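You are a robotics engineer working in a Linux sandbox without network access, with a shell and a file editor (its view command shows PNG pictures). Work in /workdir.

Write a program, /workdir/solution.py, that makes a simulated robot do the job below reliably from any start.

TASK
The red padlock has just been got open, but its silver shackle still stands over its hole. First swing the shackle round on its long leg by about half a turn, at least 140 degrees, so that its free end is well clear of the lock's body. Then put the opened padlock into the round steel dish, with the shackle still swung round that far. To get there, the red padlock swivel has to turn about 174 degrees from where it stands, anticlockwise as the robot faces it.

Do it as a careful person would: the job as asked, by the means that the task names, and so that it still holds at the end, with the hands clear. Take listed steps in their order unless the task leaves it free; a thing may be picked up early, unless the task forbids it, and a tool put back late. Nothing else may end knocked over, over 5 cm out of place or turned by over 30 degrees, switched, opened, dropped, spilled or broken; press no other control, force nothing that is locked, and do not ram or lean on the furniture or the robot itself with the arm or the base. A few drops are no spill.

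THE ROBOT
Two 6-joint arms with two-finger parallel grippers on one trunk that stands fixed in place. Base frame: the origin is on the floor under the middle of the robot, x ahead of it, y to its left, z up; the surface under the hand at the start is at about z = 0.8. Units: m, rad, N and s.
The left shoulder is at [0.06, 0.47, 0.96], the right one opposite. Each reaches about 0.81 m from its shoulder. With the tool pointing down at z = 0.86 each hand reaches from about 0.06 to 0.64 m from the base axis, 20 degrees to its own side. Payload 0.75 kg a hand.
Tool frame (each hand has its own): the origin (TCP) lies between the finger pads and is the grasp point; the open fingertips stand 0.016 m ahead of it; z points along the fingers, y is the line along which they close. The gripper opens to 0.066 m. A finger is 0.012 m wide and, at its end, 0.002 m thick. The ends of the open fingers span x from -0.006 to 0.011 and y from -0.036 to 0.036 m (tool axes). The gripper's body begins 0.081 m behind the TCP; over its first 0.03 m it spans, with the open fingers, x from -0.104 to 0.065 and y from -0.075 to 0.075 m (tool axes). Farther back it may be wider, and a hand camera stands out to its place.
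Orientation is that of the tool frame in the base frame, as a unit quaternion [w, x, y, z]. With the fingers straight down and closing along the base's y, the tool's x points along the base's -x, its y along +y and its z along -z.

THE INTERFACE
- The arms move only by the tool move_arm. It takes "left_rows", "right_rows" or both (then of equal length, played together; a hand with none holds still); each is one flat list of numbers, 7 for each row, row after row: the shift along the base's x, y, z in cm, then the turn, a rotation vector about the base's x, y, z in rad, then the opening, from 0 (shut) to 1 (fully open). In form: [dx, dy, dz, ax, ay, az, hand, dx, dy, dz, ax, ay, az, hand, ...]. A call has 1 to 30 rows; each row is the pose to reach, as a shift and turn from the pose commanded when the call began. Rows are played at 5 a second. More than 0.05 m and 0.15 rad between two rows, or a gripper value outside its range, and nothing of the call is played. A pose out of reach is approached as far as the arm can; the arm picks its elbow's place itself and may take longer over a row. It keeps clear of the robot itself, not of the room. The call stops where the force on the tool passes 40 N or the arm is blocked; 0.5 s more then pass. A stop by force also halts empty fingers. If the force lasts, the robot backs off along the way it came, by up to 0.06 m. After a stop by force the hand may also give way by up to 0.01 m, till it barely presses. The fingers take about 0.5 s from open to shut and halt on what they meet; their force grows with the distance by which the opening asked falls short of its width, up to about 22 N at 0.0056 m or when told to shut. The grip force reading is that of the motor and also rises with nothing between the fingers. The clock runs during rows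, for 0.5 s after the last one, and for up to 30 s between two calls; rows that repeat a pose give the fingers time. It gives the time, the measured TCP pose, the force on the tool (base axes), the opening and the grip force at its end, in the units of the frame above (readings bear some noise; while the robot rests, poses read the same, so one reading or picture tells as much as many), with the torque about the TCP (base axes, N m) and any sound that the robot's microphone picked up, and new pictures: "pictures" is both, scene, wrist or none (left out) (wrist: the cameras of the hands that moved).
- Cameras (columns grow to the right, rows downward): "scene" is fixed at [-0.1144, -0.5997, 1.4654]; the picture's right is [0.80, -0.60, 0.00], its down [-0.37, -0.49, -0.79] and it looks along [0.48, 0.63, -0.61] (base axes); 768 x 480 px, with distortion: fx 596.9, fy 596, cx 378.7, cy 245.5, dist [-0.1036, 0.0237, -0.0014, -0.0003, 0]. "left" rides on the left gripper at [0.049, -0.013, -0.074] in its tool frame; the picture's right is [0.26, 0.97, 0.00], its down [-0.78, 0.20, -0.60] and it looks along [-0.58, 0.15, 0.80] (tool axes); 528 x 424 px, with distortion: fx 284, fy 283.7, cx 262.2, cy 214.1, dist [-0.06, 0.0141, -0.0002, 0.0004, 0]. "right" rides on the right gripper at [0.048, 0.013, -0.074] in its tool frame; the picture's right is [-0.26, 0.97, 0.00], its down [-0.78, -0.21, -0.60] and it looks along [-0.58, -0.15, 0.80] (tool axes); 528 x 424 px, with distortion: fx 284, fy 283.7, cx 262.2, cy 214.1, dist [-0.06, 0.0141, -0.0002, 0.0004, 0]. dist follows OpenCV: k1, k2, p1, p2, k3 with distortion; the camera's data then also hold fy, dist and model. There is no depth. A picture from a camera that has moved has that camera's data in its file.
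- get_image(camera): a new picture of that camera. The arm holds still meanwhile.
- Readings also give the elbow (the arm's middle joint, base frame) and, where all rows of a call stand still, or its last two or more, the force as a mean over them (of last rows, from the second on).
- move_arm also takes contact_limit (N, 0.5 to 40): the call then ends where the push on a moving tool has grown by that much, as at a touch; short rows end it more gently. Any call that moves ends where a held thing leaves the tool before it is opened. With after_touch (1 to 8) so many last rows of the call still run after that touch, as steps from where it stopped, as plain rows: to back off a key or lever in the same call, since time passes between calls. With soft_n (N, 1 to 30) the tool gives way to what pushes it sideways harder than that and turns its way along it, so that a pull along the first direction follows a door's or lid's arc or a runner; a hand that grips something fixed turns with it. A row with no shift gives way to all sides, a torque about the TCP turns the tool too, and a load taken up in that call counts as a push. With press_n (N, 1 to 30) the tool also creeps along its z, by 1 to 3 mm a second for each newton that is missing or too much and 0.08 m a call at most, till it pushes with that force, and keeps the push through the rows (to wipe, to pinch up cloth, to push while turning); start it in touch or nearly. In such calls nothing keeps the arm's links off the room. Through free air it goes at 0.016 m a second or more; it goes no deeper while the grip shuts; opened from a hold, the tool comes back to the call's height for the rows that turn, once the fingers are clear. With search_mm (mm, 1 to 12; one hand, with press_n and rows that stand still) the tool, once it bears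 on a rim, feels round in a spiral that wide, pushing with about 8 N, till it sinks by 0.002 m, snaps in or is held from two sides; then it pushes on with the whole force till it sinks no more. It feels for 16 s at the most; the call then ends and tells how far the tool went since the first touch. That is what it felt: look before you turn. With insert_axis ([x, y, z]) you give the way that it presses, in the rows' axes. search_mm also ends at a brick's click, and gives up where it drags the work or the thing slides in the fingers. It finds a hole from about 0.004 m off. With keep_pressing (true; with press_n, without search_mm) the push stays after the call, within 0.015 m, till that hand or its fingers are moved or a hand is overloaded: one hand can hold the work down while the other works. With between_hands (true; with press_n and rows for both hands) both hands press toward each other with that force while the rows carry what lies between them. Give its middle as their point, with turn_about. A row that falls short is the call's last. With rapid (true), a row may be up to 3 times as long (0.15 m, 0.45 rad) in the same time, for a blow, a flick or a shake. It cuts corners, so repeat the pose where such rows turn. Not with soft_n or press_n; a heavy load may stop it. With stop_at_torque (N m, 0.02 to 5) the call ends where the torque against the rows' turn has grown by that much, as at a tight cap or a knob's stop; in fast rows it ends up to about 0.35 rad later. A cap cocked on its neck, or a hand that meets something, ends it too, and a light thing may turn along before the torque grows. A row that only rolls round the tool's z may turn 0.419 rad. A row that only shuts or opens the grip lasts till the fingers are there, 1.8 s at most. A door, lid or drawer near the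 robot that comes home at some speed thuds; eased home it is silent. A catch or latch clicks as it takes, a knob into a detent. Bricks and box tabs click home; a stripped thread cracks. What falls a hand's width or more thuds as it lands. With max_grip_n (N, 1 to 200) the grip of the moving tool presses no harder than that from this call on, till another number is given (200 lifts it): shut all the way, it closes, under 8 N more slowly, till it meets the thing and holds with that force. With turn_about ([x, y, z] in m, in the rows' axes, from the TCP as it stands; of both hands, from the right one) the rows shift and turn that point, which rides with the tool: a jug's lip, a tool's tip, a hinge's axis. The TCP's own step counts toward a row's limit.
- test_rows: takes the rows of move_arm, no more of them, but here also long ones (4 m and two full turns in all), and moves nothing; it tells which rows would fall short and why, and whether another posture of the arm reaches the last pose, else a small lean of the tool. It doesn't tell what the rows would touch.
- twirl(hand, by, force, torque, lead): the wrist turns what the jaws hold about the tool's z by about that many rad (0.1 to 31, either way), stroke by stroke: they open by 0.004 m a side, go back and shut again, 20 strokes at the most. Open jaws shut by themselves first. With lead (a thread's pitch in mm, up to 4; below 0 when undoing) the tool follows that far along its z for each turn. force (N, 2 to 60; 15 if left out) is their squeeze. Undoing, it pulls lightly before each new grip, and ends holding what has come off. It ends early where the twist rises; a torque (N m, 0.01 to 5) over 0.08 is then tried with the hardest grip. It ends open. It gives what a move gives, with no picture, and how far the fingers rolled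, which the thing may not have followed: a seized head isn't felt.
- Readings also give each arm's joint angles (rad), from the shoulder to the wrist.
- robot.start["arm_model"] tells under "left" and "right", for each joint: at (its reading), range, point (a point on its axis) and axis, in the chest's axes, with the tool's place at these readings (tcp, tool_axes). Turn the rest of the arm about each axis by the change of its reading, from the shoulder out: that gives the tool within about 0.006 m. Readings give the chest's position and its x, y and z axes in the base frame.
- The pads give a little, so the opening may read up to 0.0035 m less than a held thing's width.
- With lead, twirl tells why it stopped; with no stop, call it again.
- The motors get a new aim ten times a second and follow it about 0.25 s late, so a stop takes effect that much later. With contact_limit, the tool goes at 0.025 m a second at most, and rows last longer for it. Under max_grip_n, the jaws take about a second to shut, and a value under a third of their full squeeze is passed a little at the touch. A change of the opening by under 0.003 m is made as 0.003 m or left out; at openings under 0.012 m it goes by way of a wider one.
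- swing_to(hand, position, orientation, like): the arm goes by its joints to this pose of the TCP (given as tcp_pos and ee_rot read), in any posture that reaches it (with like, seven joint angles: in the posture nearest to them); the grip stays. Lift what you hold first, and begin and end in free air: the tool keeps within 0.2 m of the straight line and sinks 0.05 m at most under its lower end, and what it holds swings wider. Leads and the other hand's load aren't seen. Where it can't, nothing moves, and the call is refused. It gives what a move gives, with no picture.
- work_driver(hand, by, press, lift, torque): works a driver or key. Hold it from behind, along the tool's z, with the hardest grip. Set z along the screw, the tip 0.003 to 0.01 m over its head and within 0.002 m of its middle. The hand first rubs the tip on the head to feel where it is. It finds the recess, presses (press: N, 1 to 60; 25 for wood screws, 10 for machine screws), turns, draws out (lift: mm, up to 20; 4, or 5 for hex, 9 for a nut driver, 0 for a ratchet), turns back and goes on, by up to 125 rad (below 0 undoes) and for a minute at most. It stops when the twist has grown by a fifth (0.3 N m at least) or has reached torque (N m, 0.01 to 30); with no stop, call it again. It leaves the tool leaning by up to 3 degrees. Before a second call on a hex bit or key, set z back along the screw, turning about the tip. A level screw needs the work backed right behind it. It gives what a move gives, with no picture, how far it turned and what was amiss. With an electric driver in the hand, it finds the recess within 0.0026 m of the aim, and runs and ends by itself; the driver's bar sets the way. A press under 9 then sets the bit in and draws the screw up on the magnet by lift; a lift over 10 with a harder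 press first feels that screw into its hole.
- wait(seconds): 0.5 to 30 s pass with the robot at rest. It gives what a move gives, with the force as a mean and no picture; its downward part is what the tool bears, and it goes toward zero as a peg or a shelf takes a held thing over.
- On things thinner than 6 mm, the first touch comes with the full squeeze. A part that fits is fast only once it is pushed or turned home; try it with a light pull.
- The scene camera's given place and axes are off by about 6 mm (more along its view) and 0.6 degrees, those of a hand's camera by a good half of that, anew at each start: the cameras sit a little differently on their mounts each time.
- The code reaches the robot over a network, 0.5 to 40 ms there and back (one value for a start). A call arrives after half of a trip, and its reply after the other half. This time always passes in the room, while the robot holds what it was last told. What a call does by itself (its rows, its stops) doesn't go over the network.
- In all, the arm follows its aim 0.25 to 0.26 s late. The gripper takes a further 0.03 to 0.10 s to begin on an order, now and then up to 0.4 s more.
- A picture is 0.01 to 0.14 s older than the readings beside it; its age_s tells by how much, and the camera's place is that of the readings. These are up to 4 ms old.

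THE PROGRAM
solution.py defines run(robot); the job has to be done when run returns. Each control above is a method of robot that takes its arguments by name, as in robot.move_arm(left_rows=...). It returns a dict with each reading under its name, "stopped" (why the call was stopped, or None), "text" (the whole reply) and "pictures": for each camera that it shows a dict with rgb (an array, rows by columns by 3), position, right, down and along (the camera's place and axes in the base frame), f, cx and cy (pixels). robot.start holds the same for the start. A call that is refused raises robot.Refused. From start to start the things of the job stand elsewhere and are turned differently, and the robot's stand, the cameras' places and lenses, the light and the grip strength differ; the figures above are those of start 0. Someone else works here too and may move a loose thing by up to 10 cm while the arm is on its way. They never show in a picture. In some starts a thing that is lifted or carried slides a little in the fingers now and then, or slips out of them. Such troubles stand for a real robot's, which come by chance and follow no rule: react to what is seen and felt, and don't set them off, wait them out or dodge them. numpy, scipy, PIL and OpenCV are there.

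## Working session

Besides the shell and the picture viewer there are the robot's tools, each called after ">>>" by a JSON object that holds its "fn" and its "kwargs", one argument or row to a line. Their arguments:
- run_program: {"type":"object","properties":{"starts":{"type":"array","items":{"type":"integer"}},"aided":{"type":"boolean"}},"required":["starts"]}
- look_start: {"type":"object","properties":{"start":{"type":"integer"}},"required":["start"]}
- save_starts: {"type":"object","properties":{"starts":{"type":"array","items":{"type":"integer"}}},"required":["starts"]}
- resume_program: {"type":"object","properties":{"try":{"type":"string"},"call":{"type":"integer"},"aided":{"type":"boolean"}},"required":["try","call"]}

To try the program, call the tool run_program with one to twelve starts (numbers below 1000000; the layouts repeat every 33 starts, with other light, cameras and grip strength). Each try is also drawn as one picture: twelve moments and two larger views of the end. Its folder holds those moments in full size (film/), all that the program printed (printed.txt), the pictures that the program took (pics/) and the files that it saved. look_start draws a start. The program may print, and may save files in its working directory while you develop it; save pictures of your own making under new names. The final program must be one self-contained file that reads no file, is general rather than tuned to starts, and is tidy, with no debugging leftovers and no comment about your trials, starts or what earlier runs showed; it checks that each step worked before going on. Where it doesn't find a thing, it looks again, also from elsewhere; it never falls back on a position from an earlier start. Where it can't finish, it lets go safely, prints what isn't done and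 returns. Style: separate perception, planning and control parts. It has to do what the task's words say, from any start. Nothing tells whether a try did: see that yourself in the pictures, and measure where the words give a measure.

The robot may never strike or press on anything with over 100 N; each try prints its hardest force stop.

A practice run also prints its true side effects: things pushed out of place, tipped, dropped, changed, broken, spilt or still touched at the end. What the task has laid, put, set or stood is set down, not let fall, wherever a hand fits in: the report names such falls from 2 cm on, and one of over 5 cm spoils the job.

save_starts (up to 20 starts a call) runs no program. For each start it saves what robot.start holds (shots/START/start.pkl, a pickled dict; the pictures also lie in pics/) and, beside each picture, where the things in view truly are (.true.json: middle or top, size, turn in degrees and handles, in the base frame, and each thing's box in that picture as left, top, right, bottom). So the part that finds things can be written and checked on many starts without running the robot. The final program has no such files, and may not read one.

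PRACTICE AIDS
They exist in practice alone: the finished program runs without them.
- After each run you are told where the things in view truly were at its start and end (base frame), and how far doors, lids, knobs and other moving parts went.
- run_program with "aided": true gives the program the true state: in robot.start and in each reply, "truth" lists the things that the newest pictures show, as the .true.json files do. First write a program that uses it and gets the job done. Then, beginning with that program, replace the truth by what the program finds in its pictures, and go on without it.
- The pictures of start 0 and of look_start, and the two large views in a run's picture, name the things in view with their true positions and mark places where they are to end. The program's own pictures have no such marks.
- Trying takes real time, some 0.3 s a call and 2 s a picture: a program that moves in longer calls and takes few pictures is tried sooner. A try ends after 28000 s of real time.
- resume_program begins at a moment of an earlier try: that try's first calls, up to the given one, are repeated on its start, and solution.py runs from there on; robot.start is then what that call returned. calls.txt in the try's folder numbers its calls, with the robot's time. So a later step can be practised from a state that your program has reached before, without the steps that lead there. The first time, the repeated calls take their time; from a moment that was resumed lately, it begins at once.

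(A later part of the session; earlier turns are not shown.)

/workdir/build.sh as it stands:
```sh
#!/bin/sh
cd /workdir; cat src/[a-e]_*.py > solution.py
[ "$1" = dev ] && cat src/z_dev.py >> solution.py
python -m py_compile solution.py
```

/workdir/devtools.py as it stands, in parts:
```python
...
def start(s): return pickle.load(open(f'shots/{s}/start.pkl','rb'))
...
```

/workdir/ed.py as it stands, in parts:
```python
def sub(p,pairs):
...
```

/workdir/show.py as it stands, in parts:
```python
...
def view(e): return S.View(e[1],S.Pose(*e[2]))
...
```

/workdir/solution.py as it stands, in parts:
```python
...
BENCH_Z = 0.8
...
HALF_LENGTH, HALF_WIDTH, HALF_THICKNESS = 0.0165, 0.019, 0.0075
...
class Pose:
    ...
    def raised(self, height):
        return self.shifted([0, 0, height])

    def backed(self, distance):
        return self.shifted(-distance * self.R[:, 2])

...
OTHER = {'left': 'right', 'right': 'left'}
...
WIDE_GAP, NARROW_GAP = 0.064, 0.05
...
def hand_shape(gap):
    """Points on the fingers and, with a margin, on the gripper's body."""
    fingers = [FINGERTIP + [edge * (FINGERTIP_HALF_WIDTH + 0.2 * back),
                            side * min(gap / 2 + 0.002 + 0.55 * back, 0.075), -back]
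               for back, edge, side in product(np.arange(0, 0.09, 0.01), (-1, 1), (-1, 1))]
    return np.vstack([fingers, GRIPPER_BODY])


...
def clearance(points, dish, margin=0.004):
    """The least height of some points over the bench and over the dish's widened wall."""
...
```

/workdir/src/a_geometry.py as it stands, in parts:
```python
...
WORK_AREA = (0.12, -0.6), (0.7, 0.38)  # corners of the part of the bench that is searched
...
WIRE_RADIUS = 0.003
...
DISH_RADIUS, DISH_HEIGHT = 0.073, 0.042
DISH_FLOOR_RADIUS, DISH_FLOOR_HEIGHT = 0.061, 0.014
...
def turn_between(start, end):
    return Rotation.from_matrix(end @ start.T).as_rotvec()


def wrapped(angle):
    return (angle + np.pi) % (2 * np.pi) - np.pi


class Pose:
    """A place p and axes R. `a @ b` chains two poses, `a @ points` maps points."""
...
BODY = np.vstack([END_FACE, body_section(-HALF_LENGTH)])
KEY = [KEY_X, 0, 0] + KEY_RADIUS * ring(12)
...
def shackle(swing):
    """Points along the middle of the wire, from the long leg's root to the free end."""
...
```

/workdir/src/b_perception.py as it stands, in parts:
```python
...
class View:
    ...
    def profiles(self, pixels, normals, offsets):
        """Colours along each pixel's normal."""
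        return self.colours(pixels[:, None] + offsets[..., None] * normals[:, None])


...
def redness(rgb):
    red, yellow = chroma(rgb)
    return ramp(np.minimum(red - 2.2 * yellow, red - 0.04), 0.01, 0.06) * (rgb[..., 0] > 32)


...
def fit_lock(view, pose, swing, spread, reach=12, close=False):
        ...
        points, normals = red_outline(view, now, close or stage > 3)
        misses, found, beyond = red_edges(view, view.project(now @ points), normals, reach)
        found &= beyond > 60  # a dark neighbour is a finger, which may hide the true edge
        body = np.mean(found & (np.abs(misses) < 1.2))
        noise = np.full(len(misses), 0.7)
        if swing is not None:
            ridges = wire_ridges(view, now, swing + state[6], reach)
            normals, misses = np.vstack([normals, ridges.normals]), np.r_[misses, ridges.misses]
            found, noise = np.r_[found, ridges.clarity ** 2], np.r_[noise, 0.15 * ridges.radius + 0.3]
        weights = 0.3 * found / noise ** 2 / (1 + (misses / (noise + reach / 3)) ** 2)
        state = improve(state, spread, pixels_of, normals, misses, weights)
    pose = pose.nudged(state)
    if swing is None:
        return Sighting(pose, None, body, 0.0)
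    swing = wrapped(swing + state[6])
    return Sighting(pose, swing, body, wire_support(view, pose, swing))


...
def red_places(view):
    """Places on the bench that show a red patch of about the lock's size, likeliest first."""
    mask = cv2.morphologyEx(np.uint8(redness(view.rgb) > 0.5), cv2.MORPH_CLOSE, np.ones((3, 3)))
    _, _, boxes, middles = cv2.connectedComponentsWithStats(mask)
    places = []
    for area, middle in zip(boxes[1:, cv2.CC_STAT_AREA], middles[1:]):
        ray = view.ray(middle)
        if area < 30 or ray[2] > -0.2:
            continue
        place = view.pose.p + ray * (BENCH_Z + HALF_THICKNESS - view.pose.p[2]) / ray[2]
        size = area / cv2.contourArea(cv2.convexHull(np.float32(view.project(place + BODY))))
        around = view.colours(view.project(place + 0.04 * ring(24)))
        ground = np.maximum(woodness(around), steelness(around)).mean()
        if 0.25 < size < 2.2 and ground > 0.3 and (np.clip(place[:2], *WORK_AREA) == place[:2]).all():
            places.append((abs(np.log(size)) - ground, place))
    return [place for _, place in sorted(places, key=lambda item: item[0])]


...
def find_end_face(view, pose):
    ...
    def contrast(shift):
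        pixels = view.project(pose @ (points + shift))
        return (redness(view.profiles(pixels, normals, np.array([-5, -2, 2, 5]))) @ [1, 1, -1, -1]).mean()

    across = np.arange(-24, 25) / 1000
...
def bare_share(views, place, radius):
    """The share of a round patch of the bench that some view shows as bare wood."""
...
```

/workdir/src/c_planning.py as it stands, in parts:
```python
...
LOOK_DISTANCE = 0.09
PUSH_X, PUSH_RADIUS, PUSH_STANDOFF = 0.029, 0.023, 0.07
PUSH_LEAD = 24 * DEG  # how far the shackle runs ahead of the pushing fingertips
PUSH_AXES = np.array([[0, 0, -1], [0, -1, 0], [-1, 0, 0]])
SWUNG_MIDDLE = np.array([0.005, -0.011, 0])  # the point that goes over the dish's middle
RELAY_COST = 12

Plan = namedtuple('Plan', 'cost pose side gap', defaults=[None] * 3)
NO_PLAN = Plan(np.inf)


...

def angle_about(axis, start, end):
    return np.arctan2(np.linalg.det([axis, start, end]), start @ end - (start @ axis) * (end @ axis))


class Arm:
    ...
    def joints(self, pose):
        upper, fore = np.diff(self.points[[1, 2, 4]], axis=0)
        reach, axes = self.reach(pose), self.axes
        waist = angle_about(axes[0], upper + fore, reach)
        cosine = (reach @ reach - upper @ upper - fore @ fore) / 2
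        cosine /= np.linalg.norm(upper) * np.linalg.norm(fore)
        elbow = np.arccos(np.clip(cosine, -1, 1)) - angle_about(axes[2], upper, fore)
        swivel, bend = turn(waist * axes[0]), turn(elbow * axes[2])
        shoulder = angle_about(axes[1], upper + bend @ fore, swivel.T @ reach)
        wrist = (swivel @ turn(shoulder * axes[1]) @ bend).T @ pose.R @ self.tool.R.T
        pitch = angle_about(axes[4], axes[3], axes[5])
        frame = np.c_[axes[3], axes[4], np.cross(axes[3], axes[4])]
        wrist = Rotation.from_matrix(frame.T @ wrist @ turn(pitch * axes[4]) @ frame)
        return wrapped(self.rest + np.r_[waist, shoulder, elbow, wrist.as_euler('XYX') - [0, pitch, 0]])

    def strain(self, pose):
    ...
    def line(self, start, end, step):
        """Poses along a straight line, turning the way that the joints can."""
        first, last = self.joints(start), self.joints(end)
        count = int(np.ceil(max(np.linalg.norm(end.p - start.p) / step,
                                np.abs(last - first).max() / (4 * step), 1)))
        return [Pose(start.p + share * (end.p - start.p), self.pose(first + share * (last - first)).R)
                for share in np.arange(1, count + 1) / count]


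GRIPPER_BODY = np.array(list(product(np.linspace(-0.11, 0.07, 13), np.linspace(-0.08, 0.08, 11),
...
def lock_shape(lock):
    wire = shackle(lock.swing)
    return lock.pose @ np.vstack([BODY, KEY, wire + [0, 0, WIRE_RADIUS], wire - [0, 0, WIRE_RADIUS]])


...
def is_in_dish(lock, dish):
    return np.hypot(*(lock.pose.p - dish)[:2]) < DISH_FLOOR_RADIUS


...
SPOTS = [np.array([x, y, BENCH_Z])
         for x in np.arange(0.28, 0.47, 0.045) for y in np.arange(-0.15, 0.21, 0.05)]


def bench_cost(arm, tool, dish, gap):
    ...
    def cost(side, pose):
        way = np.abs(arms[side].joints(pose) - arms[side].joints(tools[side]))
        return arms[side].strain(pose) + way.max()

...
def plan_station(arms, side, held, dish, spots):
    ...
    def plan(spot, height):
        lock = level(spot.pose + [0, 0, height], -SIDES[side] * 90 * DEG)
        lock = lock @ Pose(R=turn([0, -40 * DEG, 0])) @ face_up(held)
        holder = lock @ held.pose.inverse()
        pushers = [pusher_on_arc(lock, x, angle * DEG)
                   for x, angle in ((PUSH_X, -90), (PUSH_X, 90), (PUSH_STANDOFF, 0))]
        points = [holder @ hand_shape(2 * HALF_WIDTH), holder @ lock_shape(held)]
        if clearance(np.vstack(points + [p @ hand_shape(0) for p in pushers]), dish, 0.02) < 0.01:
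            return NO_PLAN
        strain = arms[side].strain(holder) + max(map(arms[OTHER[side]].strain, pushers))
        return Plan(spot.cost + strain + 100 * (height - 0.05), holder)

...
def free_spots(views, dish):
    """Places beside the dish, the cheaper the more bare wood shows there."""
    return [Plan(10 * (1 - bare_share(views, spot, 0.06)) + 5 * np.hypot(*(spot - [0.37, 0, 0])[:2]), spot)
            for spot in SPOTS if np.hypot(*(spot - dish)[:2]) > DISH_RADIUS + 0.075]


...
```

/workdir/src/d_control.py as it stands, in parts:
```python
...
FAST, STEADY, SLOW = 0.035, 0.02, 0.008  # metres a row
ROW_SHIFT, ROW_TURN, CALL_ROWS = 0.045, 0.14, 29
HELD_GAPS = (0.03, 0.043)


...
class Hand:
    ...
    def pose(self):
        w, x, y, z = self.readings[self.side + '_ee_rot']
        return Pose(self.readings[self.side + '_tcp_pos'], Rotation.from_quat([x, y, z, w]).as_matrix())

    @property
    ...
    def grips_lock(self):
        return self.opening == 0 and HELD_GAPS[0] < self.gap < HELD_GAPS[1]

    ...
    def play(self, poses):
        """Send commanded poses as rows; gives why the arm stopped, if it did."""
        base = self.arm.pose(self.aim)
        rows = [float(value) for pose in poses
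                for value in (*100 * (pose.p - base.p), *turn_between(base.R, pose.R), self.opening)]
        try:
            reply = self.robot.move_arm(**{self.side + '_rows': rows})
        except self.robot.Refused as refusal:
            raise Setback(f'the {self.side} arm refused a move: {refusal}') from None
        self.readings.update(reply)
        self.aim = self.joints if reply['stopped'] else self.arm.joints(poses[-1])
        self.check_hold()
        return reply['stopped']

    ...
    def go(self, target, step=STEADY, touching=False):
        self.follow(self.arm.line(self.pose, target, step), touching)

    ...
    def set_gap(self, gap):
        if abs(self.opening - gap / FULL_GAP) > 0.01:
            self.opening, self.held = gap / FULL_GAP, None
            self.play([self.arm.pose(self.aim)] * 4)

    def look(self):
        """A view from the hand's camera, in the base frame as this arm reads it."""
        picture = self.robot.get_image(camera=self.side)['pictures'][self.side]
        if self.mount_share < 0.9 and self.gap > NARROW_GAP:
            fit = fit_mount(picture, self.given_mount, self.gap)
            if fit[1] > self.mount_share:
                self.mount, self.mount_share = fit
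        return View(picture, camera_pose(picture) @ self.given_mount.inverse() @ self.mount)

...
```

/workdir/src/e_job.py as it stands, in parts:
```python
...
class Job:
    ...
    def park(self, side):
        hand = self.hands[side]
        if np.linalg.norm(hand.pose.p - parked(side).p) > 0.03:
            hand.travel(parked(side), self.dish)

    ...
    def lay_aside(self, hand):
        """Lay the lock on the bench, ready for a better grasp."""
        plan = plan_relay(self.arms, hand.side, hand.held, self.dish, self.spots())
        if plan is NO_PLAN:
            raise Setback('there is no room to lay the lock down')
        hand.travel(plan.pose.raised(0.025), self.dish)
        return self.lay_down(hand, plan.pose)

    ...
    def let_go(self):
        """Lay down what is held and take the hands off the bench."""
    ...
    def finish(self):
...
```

```bash
cd /workdir && cat src/e_job.py src/z_dev.py; cat ed.py; cat show.py
```

```text
# ----------------------------------------------------------------------------------------
# The job
# ----------------------------------------------------------------------------------------

ROUNDS = 14
NO_DISH = np.array([9.0, 9.0, BENCH_Z])


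class Job:
    def __init__(self, robot):
        self.robot, readings = robot, dict(robot.start)
        self.hands = {side: Hand(robot, side, readings) for side in SIDES}
        self.arms = {side: hand.arm for side, hand in self.hands.items()}
        self.views = [View(picture) for picture in robot.start['pictures'].values()]
        self.dish = NO_DISH
        self.state = 'the shackle is not swung round and the lock is not in the dish'

    # Looking

    def scene(self):
        self.views.append(View(self.robot.get_image(camera='scene')['pictures']['scene']))
        return self.views[-1]

    def park(self, side):
        hand = self.hands[side]
        if np.linalg.norm(hand.pose.p - parked(side).p) > 0.03:
            hand.travel(parked(side), self.dish)

    def overviews(self):
        """Views of the bench, from more and more places."""
        yield self.scene()
        for side in SIDES:
            self.park(side)
        yield self.scene()
        for side, pose in lookouts():
            self.park(OTHER[side])
            self.hands[side].travel(pose, self.dish)
            self.views.append(self.hands[side].look())
            yield self.views[-1]

    def find_dish(self):
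        for view in self.overviews():
            dish = find_dish(view)
            if dish is not None:
                self.dish = dish
                return
        raise Setback('the dish is nowhere to be seen')

    def find_lock(self):
        for view in self.overviews():
            for place in red_places(view)[:2]:
                tools = {side: hand.pose for side, hand in self.hands.items()}
                plan = plan_look(self.arms, tools, place)
                if plan is not NO_PLAN:
                    hand = self.take_turn(plan.side, WIDE_GAP)
                    hand.travel(plan.pose, self.dish)
                    self.views.append(hand.look())
                    lock = find_lying_lock(self.views[-1])
                    if lock:
                        return lock
        raise Setback('the red padlock is nowhere to be seen')

    def take_turn(self, side, gap):
        self.park(OTHER[side])
        self.hands[side].set_gap(gap)
        return self.hands[side]

    def spots(self):
        return free_spots(self.views, self.dish)

    # Picking up

    def pick(self, lock):
        """Take the lock by its sides; gives the hand that has it."""
        plan = GraspChooser(self.arms, lock.swing, self.dish, self.spots()).grasp_for(lock.pose)
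        if plan is NO_PLAN:
            raise Setback('no hand can get at the lock')
        hand = self.take_turn(plan.side, plan.gap)
        hand.travel((upright(lock.pose) @ plan.pose).backed(LOOK_DISTANCE), self.dish)
        lock = self.follow_lock(hand, lock, 0.025)
        for attempt in range(3):
            for distance in (0.045, 0.022):
                hand.go((upright(lock.pose) @ plan.pose).backed(distance))
                lock = self.follow_lock(hand, lock)
            hand.settle((upright(lock.pose) @ plan.pose).backed(0.02), SLOW)
            for press in (0.002, 0.004):
                hand.go((upright(lock.pose) @ plan.pose).raised(-press), SLOW, touching=True)
                lock = self.follow_lock(hand, lock)
                between = lock._replace(pose=hand.pose.inverse() @ lock.pose)
                if is_between_pads(between, 0.001 * attempt + press / 4):
                    return self.lift(hand, between)
        raise Setback("the fingers don't get round the lock")

    def follow_lock(self, hand, last, allowed=0.012):
        lock = follow_lying_lock(hand.look(), last)
        if (not lock or np.linalg.norm(lock.pose.p - last.pose.p) > allowed
                or abs(wrapped(lock.pose.heading - last.pose.heading)) > 20 * DEG):
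            raise Setback('the lock is not where it was')
        return lock

    def lift(self, hand, between):
        hand.set_gap(0)
        if not hand.grips_lock():
            hand.set_gap(NARROW_GAP)
            raise Setback('the fingers missed the lock')
        hand.held = between
        hand.go(hand.pose.raised(0.02), SLOW)
        hand.look_at_held()
        return hand

    # Swinging

    def swing(self, holder):
        """Push the held lock's shackle round, if the way it is held allows that."""
        plan = plan_station(self.arms, holder.side, holder.held, self.dish, self.spots())
        if plan is NO_PLAN:
            return
        pusher = self.hands[OTHER[holder.side]]
        pusher.set_gap(0)
        holder.travel(plan.pose, self.dish)
        view, end = holder.look_at_held(), SWING_AIM - PUSH_LEAD
        for _ in range(4):
            if is_swung(holder.held) or not (is_firm(holder.held) and frees_shackle(holder.held)):
                break
            start = min(unwound(holder.held.swing) - 60 * DEG, -70 * DEG)
            self.push(pusher, self.line_up(holder, view, pusher, start), start, end)
            view = holder.look_at_held()
            short = SWING_AIM - unwound(holder.held.swing)
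            if short < 45 * DEG:
                end = min(end + 0.8 * short, SWING_AIM)
        self.park(pusher.side)

    def line_up(self, holder, before, pusher, angle):
        """Bring the shut fingers beside the shackle; gives the lock's pose as they read it.

        The two arms' readings disagree. The pusher's camera tells in which direction the
        lock lies, and the holder's camera how far the fingertips have come.
        """
        pose = holder.pose @ holder.held.pose
        tip = np.array([PUSH_STANDOFF + 0.005, -pusher.mount.p[1], 0])
        if np.linalg.norm(pusher.pose.p - pose.p) > 0.15:
            pusher.travel(pusher_at(upright(pose), tip).backed(0.04), self.dish)
        for _ in range(2):
            pusher.go(pusher_at(upright(pose), tip))
            view = pusher.look()
            pose = find_end_face(view, pose)
            if not pose:
                raise Setback("the pushing hand doesn't see the lock's end")
        ray = pose.R.T @ (pose.p - view.pose.p) / np.linalg.norm(pose.p - view.pose.p)
        camera = holder.held.pose.inverse() @ holder.mount
        pusher.settle(pusher_on_arc(pose, PUSH_STANDOFF - 0.01, angle))
        for x in (PUSH_X - 0.003, PUSH_X - 0.012):
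            pusher.settle(pusher_on_arc(pose, x, angle), SLOW, 0.003)
            shift = find_fingertips(before.carried_by(camera), holder.look().carried_by(camera),
                                    pose.inverse() @ pusher.pose, ray)
            if shift is not None:
                return pose @ Pose(-shift)
        return pose

    def push(self, pusher, pose, start, end):
        """One stroke of the shut fingers round the long leg; it ends where they are held up."""
        pusher.settle(pusher_on_arc(pose, PUSH_X, start), SLOW, 0.003)
        angles = np.linspace(start, end, int((end - start) / (5 * DEG)) + 1)[1:]
        for part in np.array_split(angles, int(np.ceil(len(angles) / 9))):
            path = [pusher_on_arc(pose, PUSH_X, angle) for angle in part]
            pusher.follow(path)
            if np.linalg.norm(pusher.pose.p - path[-1].p) > 0.01:
                break
        pusher.go(pusher_on_arc(pose, PUSH_STANDOFF + 0.01, part[-1] - 15 * DEG), SLOW)

    # Laying down

    def lay_in_dish(self, hand):
        """Gives the lock as it lies there, or None if this hand doesn't reach the dish."""
        dish = find_dish(self.scene())
        self.dish = self.dish if dish is None else dish
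        for _ in range(4):
            plan = plan_placing(hand.arm, hand.held, self.dish)
            if plan is NO_PLAN or not is_swung(hand.held, SWING_LEAST):
                return None
            hand.travel(plan.pose.raised(DISH_DEPTH + 0.016), self.dish)
            dish = find_dish(hand.look_at_held(), self.dish, 0.33)
            if dish is None:
                dish = find_dish(self.scene(), self.dish, 0.75)
            if dish is None:
                raise Setback('the dish is not where it was')
            moved, self.dish = np.linalg.norm(dish - self.dish), dish
            if moved < 0.025:
                lock = hand.pose @ hand.held.pose
                plan = plan_touchdown(hand.arm, hand.held, dish, lock.heading, dish, SWUNG_MIDDLE)
                if plan.cost < np.inf:
                    return self.lay_down(hand, plan.pose)
        return None

    def lay_aside(self, hand):
        """Lay the lock on the bench, ready for a better grasp."""
        plan = plan_relay(self.arms, hand.side, hand.held, self.dish, self.spots())
        if plan is NO_PLAN:
            raise Setback('there is no room to lay the lock down')
        hand.travel(plan.pose.raised(0.025), self.dish)
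        return self.lay_down(hand, plan.pose)

    def lay_down(self, hand, tool):
        hand.settle(tool.raised(hand.pose.p[2] - tool.p[2]), SLOW, 0.003)
        hand.go(tool.raised(0.012), SLOW)
        hand.go(tool.raised(-0.005), SLOW, touching=True)
        lock = hand.held._replace(pose=hand.pose @ hand.held.pose)
        hand.set_gap(NARROW_GAP)
        hand.go(tool.backed(0.06), SLOW)
        return follow_lying_lock(hand.look(), lock)

    # The whole

    def advance(self, lock):
        """Take the lock once and get as far as that grasp allows; gives how it lies then."""
        hand = self.pick(lock)
        if is_firm(hand.held) and not is_swung(hand.held):
            self.swing(hand)
        if is_firm(hand.held) and is_swung(hand.held):
            lock = self.lay_in_dish(hand)
        return self.lay_aside(hand) if hand.held else lock

    def let_go(self):
        """Lay down what is held and take the hands off the bench."""
        for hand in sorted(self.hands.values(), key=lambda hand: bool(hand.held)):
            if hand.held and hand.grips_lock():
                self.park(OTHER[hand.side])
                self.lay_aside(hand)
            elif hand.pose.p[2] < BENCH_Z + 0.12:
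                hand.held = None
                hand.go(hand.pose.backed(0.06).raised(0.02), SLOW)

    def finish(self):
        lock = None
        for _ in range(ROUNDS):
            try:
                if not lock:
                    self.let_go()
                    self.find_dish()
                    lock = self.find_lock()
                swung, placed = is_swung(lock, SWING_LEAST), is_in_dish(lock, self.dish)
                self.state = ' and '.join(['the shackle is not swung round'] * (not swung)
                                          + ['the lock is not in the dish'] * (not placed))
                if not self.state:
                    break
                lock = self.advance(lock)
            except Setback as setback:
                print(f'Looking again, as {setback}.')
                lock = None
        self.let_go()
        for side in SIDES:
            self.park(side)


def run(robot):
    job = Job(robot)
    try:
        job.finish()
    except Setback as setback:
        print(f'Stopping, as {setback}.')
    print(f'Not done: {job.state}.' if job.state else 'Done: the opened padlock lies in the dish.')


# ---- dev tail ----
import pickle as _pickle, time as _time, traceback as _tb
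np.set_printoptions(precision=4, suppress=True, linewidth=200)
_log = []
def _f(s):
    if s is None: return 'None'
    if isinstance(s, Sighting):
        return f'p{(s.pose.p*1000).round(1)} x{s.pose.R[:,0].round(2)} z{s.pose.R[:,2].round(2)} phi {s.swing/DEG:.0f} b {s.body:.2f} w {s.wire:.2f}'
    if isinstance(s, Plan): return f'cost {s.cost:.1f} {s.side} {s.gap} ' + _f(s.pose)
    if isinstance(s, Pose): return f'p{(s.p*1000).round(1)} x{s.R[:,0].round(2)} z{s.R[:,2].round(2)}'
    return str(s)
_depth = [0]
def _wrap(name, keep=True):
    fn = globals()[name]
    def w(*a, **k):
        _depth[0] += 1; t0 = _time.process_time()
        try: r = fn(*a, **k)
        finally: _depth[0] -= 1
        if not _depth[0]:
            print(f'   [{len(_log)}] {name}: {_f(r)} ({_time.process_time()-t0:.1f}s)')
            if keep:
                v = a[0]; flat = lambda s: (s.pose.p, s.pose.R, s.swing, s.body, s.wire) if isinstance(s, Sighting) else (s.p, s.R) if isinstance(s, Pose) else s
                _log.append((name, v.picture, (v.pose.p, v.pose.R), [flat(x) for x in a[1:]], flat(r)))
        return r
    globals()[name] = w
_vi = View.__init__
def _vinit(s, picture, pose=None): _vi(s, picture, pose); s.picture = picture
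View.__init__ = _vinit
for _n in ['find_lying_lock', 'follow_lying_lock', 'find_held_lock', 'find_end_face', 'find_dish', 'red_places']: _wrap(_n)
for _n in ['plan_look', 'plan_station', 'plan_placing', 'plan_relay']: _wrap(_n, False)
_gi = GraspChooser.__init__
def _ginit(s, *a):
    _depth[0] += 1
    try: _gi(s, *a)
    finally: _depth[0] -= 1
GraspChooser.__init__ = _ginit
_gf = GraspChooser.grasp_for
def _gfor(s, *a):
    r = _gf(s, *a)
    if not _depth[0]: print('   grasp', _f(r))
    return r
GraspChooser.grasp_for = _gfor
_fo = Hand.follow
def _follow(s, path, touching=False):
    who = [f.name for f in _tb.extract_stack()[-5:-1] if f.name not in ('go', 'finish', 'run', '_run', 'w')]
    try: _fo(s, path, touching)
    finally:
        r = s.readings; T = path[-1]; N = s.pose; tr = r.get('truth') or []
        tr = tr['things'] if isinstance(tr, dict) else tr
        print(f"{r['t']:.0f} {'/'.join(who[-2:])} {s.side} n{len(path)} p{(N.p*1000).round()} err{((N.p-T.p)*1000).round(1)}{(turn_between(T.R,N.R)/DEG).round(1)} F{np.round(r[s.side+'_ft_force'])} gap {s.gap} {r['stopped'] or ''}")
Hand.follow = _follow
_ft = find_fingertips
def find_fingertips(before, view, tool, ray):
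    r = _ft(before, view, tool, ray); print(f'   [{len(_log)}] find_fingertips', None if r is None else (r*1000).round(1))
    _log.append(('tips', view.picture, (view.pose.p, view.pose.R), [(tool.p, tool.R), ray], r)); return r
_moves = []
_le = Friction.learn
def _learn(s, joints, aim, runs, travel):
    misses = joints - aim
    h = sys._getframe(1).f_locals['self']; _moves.append((h.side, h.joints, misses, runs, travel, bool(h.held), h.pose.p)); _le(s, joints, aim, runs, travel)
Friction.learn = _learn
import sys
_run = run
def run(robot):
    import builtins, io
    buf = io.StringIO(); real = builtins.print
    def both(*a):
        real(*a, file=buf)
        if str(a[0])[:4] in ('Look', 'Stop', 'Not ', 'Done'): real(*a)
    globals()['print'] = both
    try: _run(robot)
    finally: _pickle.dump(_log, open('log.pkl', 'wb')); _pickle.dump(_moves, open('moves.pkl', 'wb')); open('trace.txt', 'w').write(buf.getvalue())
def sub(p,pairs):
    p='/workdir/src/'+p; s=open(p).read()
    for a,b in pairs:
        if isinstance(a,tuple): i=s.index(a[0]); j=s.index(a[1],i) if a[1] else len(s); s=s[:i]+b+s[j:]
        else:
            assert a in s,a
            s=s.replace(a,b)
    open(p,'w').write(s)
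from devtools import *
import sys
def load(run): return pickle.load(open(sorted(glob.glob(f'runs/{run}'.rstrip('/')) or glob.glob(f'runs/{run}*'))[0]+'/log.pkl','rb'))
def view(e): return S.View(e[1],S.Pose(*e[2]))
def sight(x): return S.Sighting(S.Pose(x[0],x[1]),*x[2:])
def tile(e,size=220):
    v=view(e); r=e[4]; n=e[0]
    if n in('find_dish','red_places') or r is None and n!='tips':
        im=e[1]['rgb'][...,::-1].copy()
        if n=='find_dish' and r is not None:
            for u in v.project(r+[0,0,.028]+.073*S.ring(40)): cv2.circle(im,(int(np.clip(u[0],-9,2000)),int(np.clip(u[1],-9,2000))),3,(0,0,255),-1)
        if n=='red_places':
            for p in r: cv2.circle(im,tuple(int(t) for t in v.project(p)),25,(255,0,0),3)
        return cv2.resize(im,None,fx=size/im.shape[1],fy=size/im.shape[1],interpolation=cv2.INTER_AREA)
    if n=='find_end_face': return draw(v,S.Pose(*r),0,size,S.END_FACE)
    if n=='tips':
        im=cv2.resize(e[1]['rgb'][...,::-1],None,fx=3,fy=3,interpolation=cv2.INTER_CUBIC); T=S.Pose(*e[3][0])
        for sh,col in((np.zeros(3),(0,0,255)),(r,(0,255,0))):
            if sh is None: continue
            for u in v.project(T.shifted(sh)@S.outline(v,T.shifted(sh),S.SHUT_FINGERS,120)[0]): cv2.circle(im,tuple(int(np.clip(t,-9,3000)) for t in 3*u+1),3,col,-1)
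        c=int(3*v.project(np.zeros(3))[0]); return cv2.resize(im[:500,max(c-250,0):max(c-250,0)+500],(size,size),interpolation=cv2.INTER_AREA)
    if n=='tip':
        L=sight(e[3][0]); T=S.Pose(*r); im=e[1]['rgb'][...,::-1].copy(); im=cv2.resize(im,None,fx=3,fy=3,interpolation=cv2.INTER_CUBIC)
        for k in(-10,-5,0,5,10): cv2.circle(im,tuple(int(t) for t in 3*v.project(T@(S.FINGERTIP+[0,0,k/1000]))+1),4,(0,0,255) if k else (0,255,0),-1)
        c=int(3*v.project(L.pose.p)[0]); return cv2.resize(im[:600,max(c-300,0):max(c-300,0)+600],(size,size),interpolation=cv2.INTER_AREA)
    return draw(v,S.Pose(r[0],r[1]),r[2],size)
if __name__=='__main__':
    log=load(sys.argv[1]); idx=[int(a) for a in sys.argv[2:]] or range(len(log)); size=220 if len(idx)>12 else 330 if len(idx)>6 else 440
    cv2.imwrite('v/a.png',mont([tile(log[i],size) for i in idx],1320//size,1,[f'{i} {log[i][0][:12]}'+(' NONE' if log[i][4] is None else '') for i in idx]))
```

```bash
cd /workdir && python - <<'EOF'
from ed import sub
sub('e_job.py',[(("    def let_go(self):","    def finish(self):"),'''    def let_go(self):
        """Lay down what is held and take the hands off the bench."""
        for hand in sorted(self.hands.values(), key=lambda hand: bool(hand.held)):
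            if hand.held and hand.grips_lock():
                self.park(OTHER[hand.side])
                self.lay_aside(hand)
            elif hand.pose.p[2] < BENCH_Z + 0.12:
                hand.release(self.dish)
                hand.go(hand.pose.backed(0.06).raised(0.02), SLOW)

''')])
sub('d_control.py',[("    def look(self):",'''    def release(self, dish):
        """Lower whatever the shut fingers still pinch, and open them."""
        self.held = None
        self.play([self.arm.pose(self.aim)] * 3)
        if self.opening == 0 and self.gap > PINCH_GAP:
            spare = clearance(self.pose @ hand_shape(0), dish) - 2.5 * HALF_THICKNESS
            self.go(self.pose.raised(-max(spare, 0)), SLOW, touching=True)
            self.set_gap(NARROW_GAP)

    def look(self):'''),
("HELD_GAPS = (0.03, 0.043)\n","HELD_GAPS = (0.03, 0.043)  # the opening that is read with the lock held by its sides\nPINCH_GAP = 0.003  # shut fingers that read more have something between them\n")])
EOF
./build.sh && awk 'length>100 {print FILENAME": "FNR": "length}' src/[a-e]*.py; python -m pyflakes solution.py 2>&1 | head; python - <<'EOF'
import re
s=open('/workdir/solution.py').read()
names=set(re.findall(r'^(?:def|class) (\w+)',s,re.M))|set(re.findall(r'^    def (\w+)',s,re.M))|set(n for l in re.findall(r'^([A-Z_, ]+) =',s,re.M) for n in l.split(', '))
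print([n for n in names if len(re.findall(r'\b'+n+r'\b',s))<2])
EOF
ls runs | tail -20; grep -h "gap" runs/014*/trace.txt | grep -i "push\|line_up" | awk '{print $(NF-0)}' | sort | uniq -c | sort -rn | head
```

```text
src/b_perception.py: 259: 102
src/b_perception.py: 325: 102
src/b_perception.py: 374: 106
src/c_planning.py: 27: 101
src/c_planning.py: 69: 104
src/c_planning.py: 89: 102
src/c_planning.py: 108: 101
src/c_planning.py: 246: 107
src/d_control.py: 77: 104
src/d_control.py: 99: 101
python3.13: No module named pyflakes
['__matmul__']
012_start3
012_start4
012_start6
012_start7
012_start8
012_start9
013_start11
013_start13
013_start15
013_start16
013_start17
013_start8
014_start18
014_start19
014_start20
014_start21
014_start22
014_start23
014_start24
014_start25
    103 0.0
```

```bash
cd /workdir && python - <<'EOF'
from ed import sub
sub('b_perception.py',[
("""            found, noise = np.r_[found, ridges.clarity ** 2], np.r_[noise, 0.15 * ridges.radius + 0.3]
""","""            found = np.r_[found, ridges.clarity ** 2]
            noise = np.r_[noise, 0.15 * ridges.radius + 0.3]
"""),
("""        if 0.25 < size < 2.2 and ground > 0.3 and (np.clip(place[:2], *WORK_AREA) == place[:2]).all():
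""","""        on_bench = (np.clip(place[:2], *WORK_AREA) == place[:2]).all()
        if on_bench and 0.25 < size < 2.2 and ground > 0.3:
"""),
("""        return (redness(view.profiles(pixels, normals, np.array([-5, -2, 2, 5]))) @ [1, 1, -1, -1]).mean()
""","""        red = redness(view.profiles(pixels, normals, np.array([-5, -2, 2, 5])))
        return (red @ [1, 1, -1, -1]).mean()
"""),
])
sub('c_planning.py',[
("""    return np.arctan2(np.linalg.det([axis, start, end]), start @ end - (start @ axis) * (end @ axis))
""","""    cosine = start @ end - (start @ axis) * (end @ axis)
    return np.arctan2(np.linalg.det([axis, start, end]), cosine)
"""),
("""        return wrapped(self.rest + np.r_[waist, shoulder, elbow, wrist.as_euler('XYX') - [0, pitch, 0]])
""","""        wrist = wrist.as_euler('XYX') - [0, pitch, 0]
        return wrapped(self.rest + np.r_[waist, shoulder, elbow, wrist])
"""),
("""        return [Pose(start.p + share * (end.p - start.p), self.pose(first + share * (last - first)).R)
                for share in np.arange(1, count + 1) / count]
""","""        return [Pose(start.p + share * (end.p - start.p),
                     self.pose(first + share * (last - first)).R)
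                for share in np.arange(1, count + 1) / count]
"""),
("""    wire = shackle(lock.swing)
    return lock.pose @ np.vstack([BODY, KEY, wire + [0, 0, WIRE_RADIUS], wire - [0, 0, WIRE_RADIUS]])
""","""    wire, radius = shackle(lock.swing), np.array([0, 0, WIRE_RADIUS])
    return lock.pose @ np.vstack([BODY, KEY, wire + radius, wire - radius])
"""),
("""    return [Plan(10 * (1 - bare_share(views, spot, 0.06)) + 5 * np.hypot(*(spot - [0.37, 0, 0])[:2]), spot)
            for spot in SPOTS if np.hypot(*(spot - dish)[:2]) > DISH_RADIUS + 0.075]
""","""    def cost(spot):
        return 10 * (1 - bare_share(views, spot, 0.06)) + 5 * apart(spot, BEST_SPOT)

    return [Spot(cost(spot), spot) for spot in SPOTS if apart(spot, dish) > DISH_RADIUS + 0.075]
"""),
("""         for x in np.arange(0.28, 0.47, 0.045) for y in np.arange(-0.15, 0.21, 0.05)]
""","""         for x in np.arange(0.28, 0.47, 0.045) for y in np.arange(-0.15, 0.21, 0.05)]
BEST_SPOT = np.array([0.37, 0, BENCH_Z])  # where both hands reach most easily
"""),
("NO_PLAN = Plan(np.inf)\n","Spot = namedtuple('Spot', 'cost place')\nNO_PLAN = Plan(np.inf)\n"),
("spot.pose","spot.place"),
("    return np.hypot(*(lock.pose.p - dish)[:2]) < DISH_FLOOR_RADIUS","    return apart(lock.pose.p, dish) < DISH_FLOOR_RADIUS"),
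("def angle_about(","""def apart(place, other):
    \"\"\"The distance as seen from above.\"\"\"
    return np.hypot(*(place - other)[:2])


def angle_about("""),
("RELAY_COST = 12\n","RELAY_COST = 12  # of laying the lock down and taking it anew\n"),
("PUSH_X, PUSH_RADIUS, PUSH_STANDOFF = 0.029, 0.023, 0.07\n","PUSH_X, PUSH_STANDOFF = 0.029, 0.07  # the fingertips' x in the lock's frame, pushing and clear\nPUSH_RADIUS = 0.023  # their distance from the long leg\n"),
])
sub('d_control.py',[
("""        return Pose(self.readings[self.side + '_tcp_pos'], Rotation.from_quat([x, y, z, w]).as_matrix())
""","""        axes = Rotation.from_quat([x, y, z, w]).as_matrix()
        return Pose(self.readings[self.side + '_tcp_pos'], axes)
"""),
("""        rows = [float(value) for pose in poses
                for value in (*100 * (pose.p - base.p), *turn_between(base.R, pose.R), self.opening)]
""","""        rows = np.ravel([np.r_[100 * (pose.p - base.p), turn_between(base.R, pose.R), self.opening]
                         for pose in poses]).tolist()
"""),
])
EOF
./build.sh dev && awk 'length>100 {print FILENAME": "FNR": "length}' src/[a-e]*.py; cat t5.py | head -30; python t5.py 2>&1 | tail -8
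```

```text
from devtools import *
for s in range(33):
    d=start(s); arms={h:S.Arm(d,h) for h in S.SIDES}
    if s<2:
        a=arms['left' if s else 'right']; rng=np.random.default_rng(0); err=[]
        for _ in range(200):
            q=np.array([rng.uniform(0,1.5),rng.uniform(0,1),rng.uniform(.6,2),rng.uniform(-2,2),rng.uniform(.3,2),rng.uniform(-3,3)]); T=a.pose(q); N=a.pose(a.joints(T)); err.append([np.abs(a.joints(T)-q).max(),np.linalg.norm(T.p-N.p),np.abs(T.R-N.R).max()])
        print(np.max(err,0))
    L=np.array(true(s,'red padlock')['centre']); D=np.r_[true(s,'steel parts dish')['centre'][:2],.802]
    views=[S.View(p) for p in d['pictures'].values()]; spots=S.free_spots(views,D); lock=S.level(L,np.pi); swing=-.1; o=f'{s:2d} L{L[:2]} D{D[:2]}'; t0=time.time()
    for rnd in range(4):
        g=S.GraspChooser(arms,swing,D,spots).grasp_for(lock); held=S.Sighting(g.pose.inverse(),swing,1,1)
        o+=' | %s %.0f%s c%.1f'%(g.side,np.degrees(np.arcsin(-g.pose.R[0,2])),'+-'[int(g.pose.R[0,0]<0)],g.cost)
        if not S.is_swung(held):
            st=S.plan_station(arms,g.side,held,D,spots)
            if st is not S.NO_PLAN: swing=3; held=held._replace(swing=3); o+=' swing%s %.1f'%((st.pose@held.pose).p.round(2),st.cost)
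        if S.is_swung(held):
            p=S.plan_placing(arms[g.side],held,D)
            if p is not S.NO_PLAN: o+=' dish h%.0f %.1f'%((p.pose@held.pose).heading/S.DEG,p.cost); break
        r=S.plan_relay(arms,g.side,held,D,spots); lock=r.pose@held.pose; o+=' relay%s h%.0f %.1f'%(lock.p[:2].round(2),lock.heading/S.DEG,r.cost)
    print(o,'%.1fs'%(time.time()-t0))
25 L[0.439 0.05 ] D[ 0.366 -0.22 ] | left 15+ c4.1 swing[0.37 0.   0.85] 0.9 relay[0.37 0.  ] h112 12.0 | left 15+ c12.0 relay[0.37 0.  ] h112 12.0 | left 15+ c12.0 relay[0.37 0.  ] h112 12.0 | left 15+ c12.0 relay[0.37 0.  ] h112 12.0 0.9s
26 L[0.439 0.05 ] D[ 0.318 -0.136] | left 15+ c4.3 swing[0.42 0.05 0.85] 1.1 relay[0.32 0.05] h112 12.4 | left 15+ c12.0 relay[0.32 0.05] h112 12.4 | left 15+ c12.0 relay[0.32 0.05] h112 12.4 | left 15+ c12.0 relay[0.32 0.05] h112 12.4 0.9s
27 L[0.389 0.   ] D[ 0.345 -0.317] | right 15+ c4.5 swing[0.37 0.   0.85] 0.8 relay[0.37 0.  ] h-112 12.0 | right 15+ c12.0 relay[0.37 0.  ] h-112 12.0 | right 15+ c12.0 relay[0.37 0.  ] h-112 12.0 | right 15+ c12.0 relay[0.37 0.  ] h-112 12.0 1.0s
28 L[0.489 0.05 ] D[ 0.412 -0.206] | left 15+ c6.9 swing[0.37 0.   0.85] 0.9 relay[0.37 0.  ] h112 12.0 | left 15+ c12.0 relay[0.37 0.  ] h112 12.0 | left 15+ c12.0 relay[0.37 0.  ] h112 12.0 | left 15+ c12.0 relay[0.37 0.  ] h112 12.0 1.0s
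29 L[0.439 0.   ] D[ 0.31 -0.33] | right 15+ c8.6 swing[0.37 0.   0.85] 0.9 relay[0.37 0.  ] h-112 12.1 | right 15+ c12.0 relay[0.37 0.  ] h-112 12.1 | right 15+ c12.0 relay[0.37 0.  ] h-112 12.1 | right 15+ c12.0 relay[0.37 0.  ] h-112 12.1 1.0s
30 L[0.439 0.05 ] D[ 0.361 -0.259] | left 15+ c4.1 swing[0.37 0.   0.85] 0.9 relay[0.37 0.  ] h112 12.0 | left 15+ c12.0 relay[0.37 0.  ] h112 12.0 | left 15+ c12.0 relay[0.37 0.  ] h112 12.0 | left 15+ c12.0 relay[0.37 0.  ] h112 12.0 1.0s
31 L[0.439 0.   ] D[ 0.382 -0.144] | right 15+ c8.8 swing[0.37 0.05 0.85] 1.1 relay[0.32 0.  ] h-112 12.3 | right 15+ c12.0 relay[0.32 0.  ] h-112 12.3 | right 15+ c12.0 relay[0.32 0.  ] h-112 12.3 | right 15+ c12.0 relay[0.32 0.  ] h-112 12.3 0.9s
32 L[0.439 0.05 ] D[ 0.386 -0.233] | left 15+ c4.1 swing[0.37 0.   0.85] 0.9 relay[0.37 0.  ] h112 12.0 | left 15+ c12.0 relay[0.37 0.  ] h112 12.0 | left 15+ c12.0 relay[0.37 0.  ] h112 12.0 | left 15+ c12.0 relay[0.37 0.  ] h112 12.0 1.0s
```

```bash
cd /workdir && sed -i 's/,\.802\]/,.814]/' t5.py && python t5.py 2>&1 | tail -33 | cut -c1-220
```

```text
[0.001  0.0001 0.0001]
 1 L[0.389 0.1  ] D[ 0.287 -0.091] | left 15+ c2.9 swing[0.42 0.   0.85] 1.0 dish h90 1.8 0.5s
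 2 L[0.439 0.1  ] D[ 0.376 -0.071] | left 15+ c4.2 swing[0.42 0.1  0.85] 1.2 dish h112 6.4 0.5s
 3 L[0.489 0.   ] D[ 0.376 -0.193] | left 35+ c17.5 relay[0.37 0.  ] h180 1.4 | right 15+ c1.1 swing[0.37 0.   0.85] 0.8 dish h-158 0.0 1.6s
 4 L[0.439 0.   ] D[ 0.319 -0.198] | right 15+ c5.6 swing[0.37 0.   0.85] 0.8 dish h0 0.0 0.6s
 5 L[0.389 0.1  ] D[ 0.366 -0.222] | left 15+ c4.0 swing[0.37 0.   0.85] 0.9 relay[0.32 0.  ] h180 0.4 | right 15+ c0.1 dish h90 0.0 1.2s
 6 L[0.389 0.1  ] D[ 0.345 -0.092] | left 15+ c4.2 swing[0.46 0.05 0.85] 1.1 dish h112 7.6 0.5s
 7 L[0.439 0.   ] D[ 0.363 -0.195] | right 15+ c5.6 swing[0.37 0.   0.85] 0.8 dish h0 0.0 0.5s
 8 L[0.489 0.05 ] D[ 0.359 -0.268] | left 15+ c6.9 swing[0.37 0.   0.85] 0.9 relay[0.37 0.  ] h180 0.5 | right 15+ c0.3 dish h90 0.0 1.0s
 9 L[0.389 0.05 ] D[ 0.27  -0.263] | left 15+ c4.3 swing[0.46 0.05 0.85] 1.1 relay[ 0.32 -0.05] h112 0.6 | right 8+ c0.1 dish h-112 0.0 1.2s
10 L[0.439 0.   ] D[ 0.336 -0.357] | right 15+ c5.8 swing[ 0.42 -0.05  0.85] 1.0 dish h-22 0.0 0.6s
11 L[0.489 0.   ] D[ 0.352 -0.219] | left 35+ c17.5 relay[0.37 0.  ] h180 1.4 | right 15+ c1.1 swing[0.37 0.   0.85] 0.8 dish h90 0.0 1.6s
12 L[0.489 0.1  ] D[ 0.364 -0.044] | left 15+ c2.5 swing[0.37 0.15 0.85] 1.5 dish h112 0.8 0.5s
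13 L[0.439 0.05 ] D[ 0.338 -0.131] | left 15+ c4.5 swing[0.42 0.   0.85] 1.3 relay[0.32 0.05] h-135 0.6 | right 15+ c0.2 dish h-135 0.0 1.2s
14 L[0.439 0.05 ] D[ 0.38 -0.15] | left 15+ c4.1 swing[0.37 0.   0.85] 0.9 relay[0.32 0.  ] h180 0.4 | right 15+ c0.1 dish h-135 0.0 1.0s
15 L[0.489 0.05 ] D[ 0.396 -0.253] | left 15+ c6.9 swing[0.37 0.   0.85] 0.9 relay[0.37 0.  ] h180 0.5 | right 15+ c0.3 dish h-22 0.0 1.0s
16 L[0.439 0.   ] D[ 0.343 -0.228] | right 15+ c5.7 swing[ 0.42 -0.05  0.85] 1.0 dish h90 0.0 0.5s
17 L[0.439 0.   ] D[ 0.324 -0.285] | right 15+ c5.9 swing[0.37 0.   0.85] 1.2 dish h90 0.0 0.6s
18 L[0.439 0.05 ] D[ 0.32  -0.144] | left 15+ c4.1 swing[0.37 0.   0.85] 0.9 relay[0.37 0.  ] h180 0.5 | right 15+ c0.3 dish h-112 0.0 1.2s
19 L[0.389 0.05 ] D[ 0.327 -0.241] | left 15+ c4.0 swing[0.37 0.   0.85] 0.9 relay[0.32 0.  ] h180 0.5 | right 15+ c0.1 dish h90 0.0 1.2s
20 L[0.439 0.   ] D[ 0.314 -0.211] | right 15+ c5.5 swing[0.37 0.   0.85] 0.8 dish h0 0.0 0.5s
21 L[0.489 0.05 ] D[ 0.398 -0.254] | left 15+ c6.9 swing[0.37 0.   0.85] 0.9 relay[0.37 0.  ] h180 0.5 | right 15+ c0.3 dish h-22 0.0 1.0s
22 L[0.489 0.   ] D[ 0.372 -0.245] | left 35+ c17.5 relay[0.37 0.  ] h180 1.4 | right 15+ c1.1 swing[0.37 0.   0.85] 0.8 dish h90 0.0 1.3s
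23 L[0.439 0.05 ] D[ 0.308 -0.185] | left 15+ c4.1 swing[0.37 0.   0.85] 0.9 relay[0.32 0.  ] h180 0.4 | right 15+ c0.1 dish h0 0.0 1.0s
24 L[0.439 0.   ] D[ 0.356 -0.354] | right 15+ c5.7 swing[ 0.37 -0.05  0.85] 1.0 dish h-22 0.0 0.5s
25 L[0.439 0.05 ] D[ 0.366 -0.22 ] | left 15+ c4.1 swing[0.37 0.   0.85] 0.9 relay[0.32 0.  ] h180 0.4 | right 15+ c0.1 dish h90 0.0 1.0s
26 L[0.439 0.05 ] D[ 0.318 -0.136] | left 15+ c4.3 swing[0.42 0.05 0.85] 1.1 relay[0.32 0.05] h-135 0.6 | right 15+ c0.2 dish h-112 0.0 1.1s
27 L[0.389 0.   ] D[ 0.345 -0.317] | right 15+ c1.5 swing[0.37 0.   0.85] 0.8 dish h-22 0.0 0.5s
28 L[0.489 0.05 ] D[ 0.412 -0.206] | left 15+ c6.9 swing[0.37 0.   0.85] 0.9 relay[0.37 0.  ] h180 0.5 | right 15+ c0.3 dish h-135 0.0 1.0s
29 L[0.439 0.   ] D[ 0.31 -0.33] | right 15+ c5.7 swing[0.37 0.   0.85] 0.9 dish h-22 0.0 0.5s
30 L[0.439 0.05 ] D[ 0.361 -0.259] | left 15+ c4.1 swing[0.37 0.   0.85] 0.9 relay[0.32 0.  ] h180 0.4 | right 15+ c0.1 dish h90 0.0 1.0s
31 L[0.439 0.   ] D[ 0.382 -0.144] | right 15+ c5.8 swing[0.37 0.05 0.85] 1.1 dish h-135 0.0 0.5s
32 L[0.439 0.05 ] D[ 0.386 -0.233] | left 15+ c4.1 swing[0.37 0.   0.85] 0.9 relay[0.32 0.  ] h180 0.4 | right 15+ c0.1 dish h90 0.0 1.1s
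```

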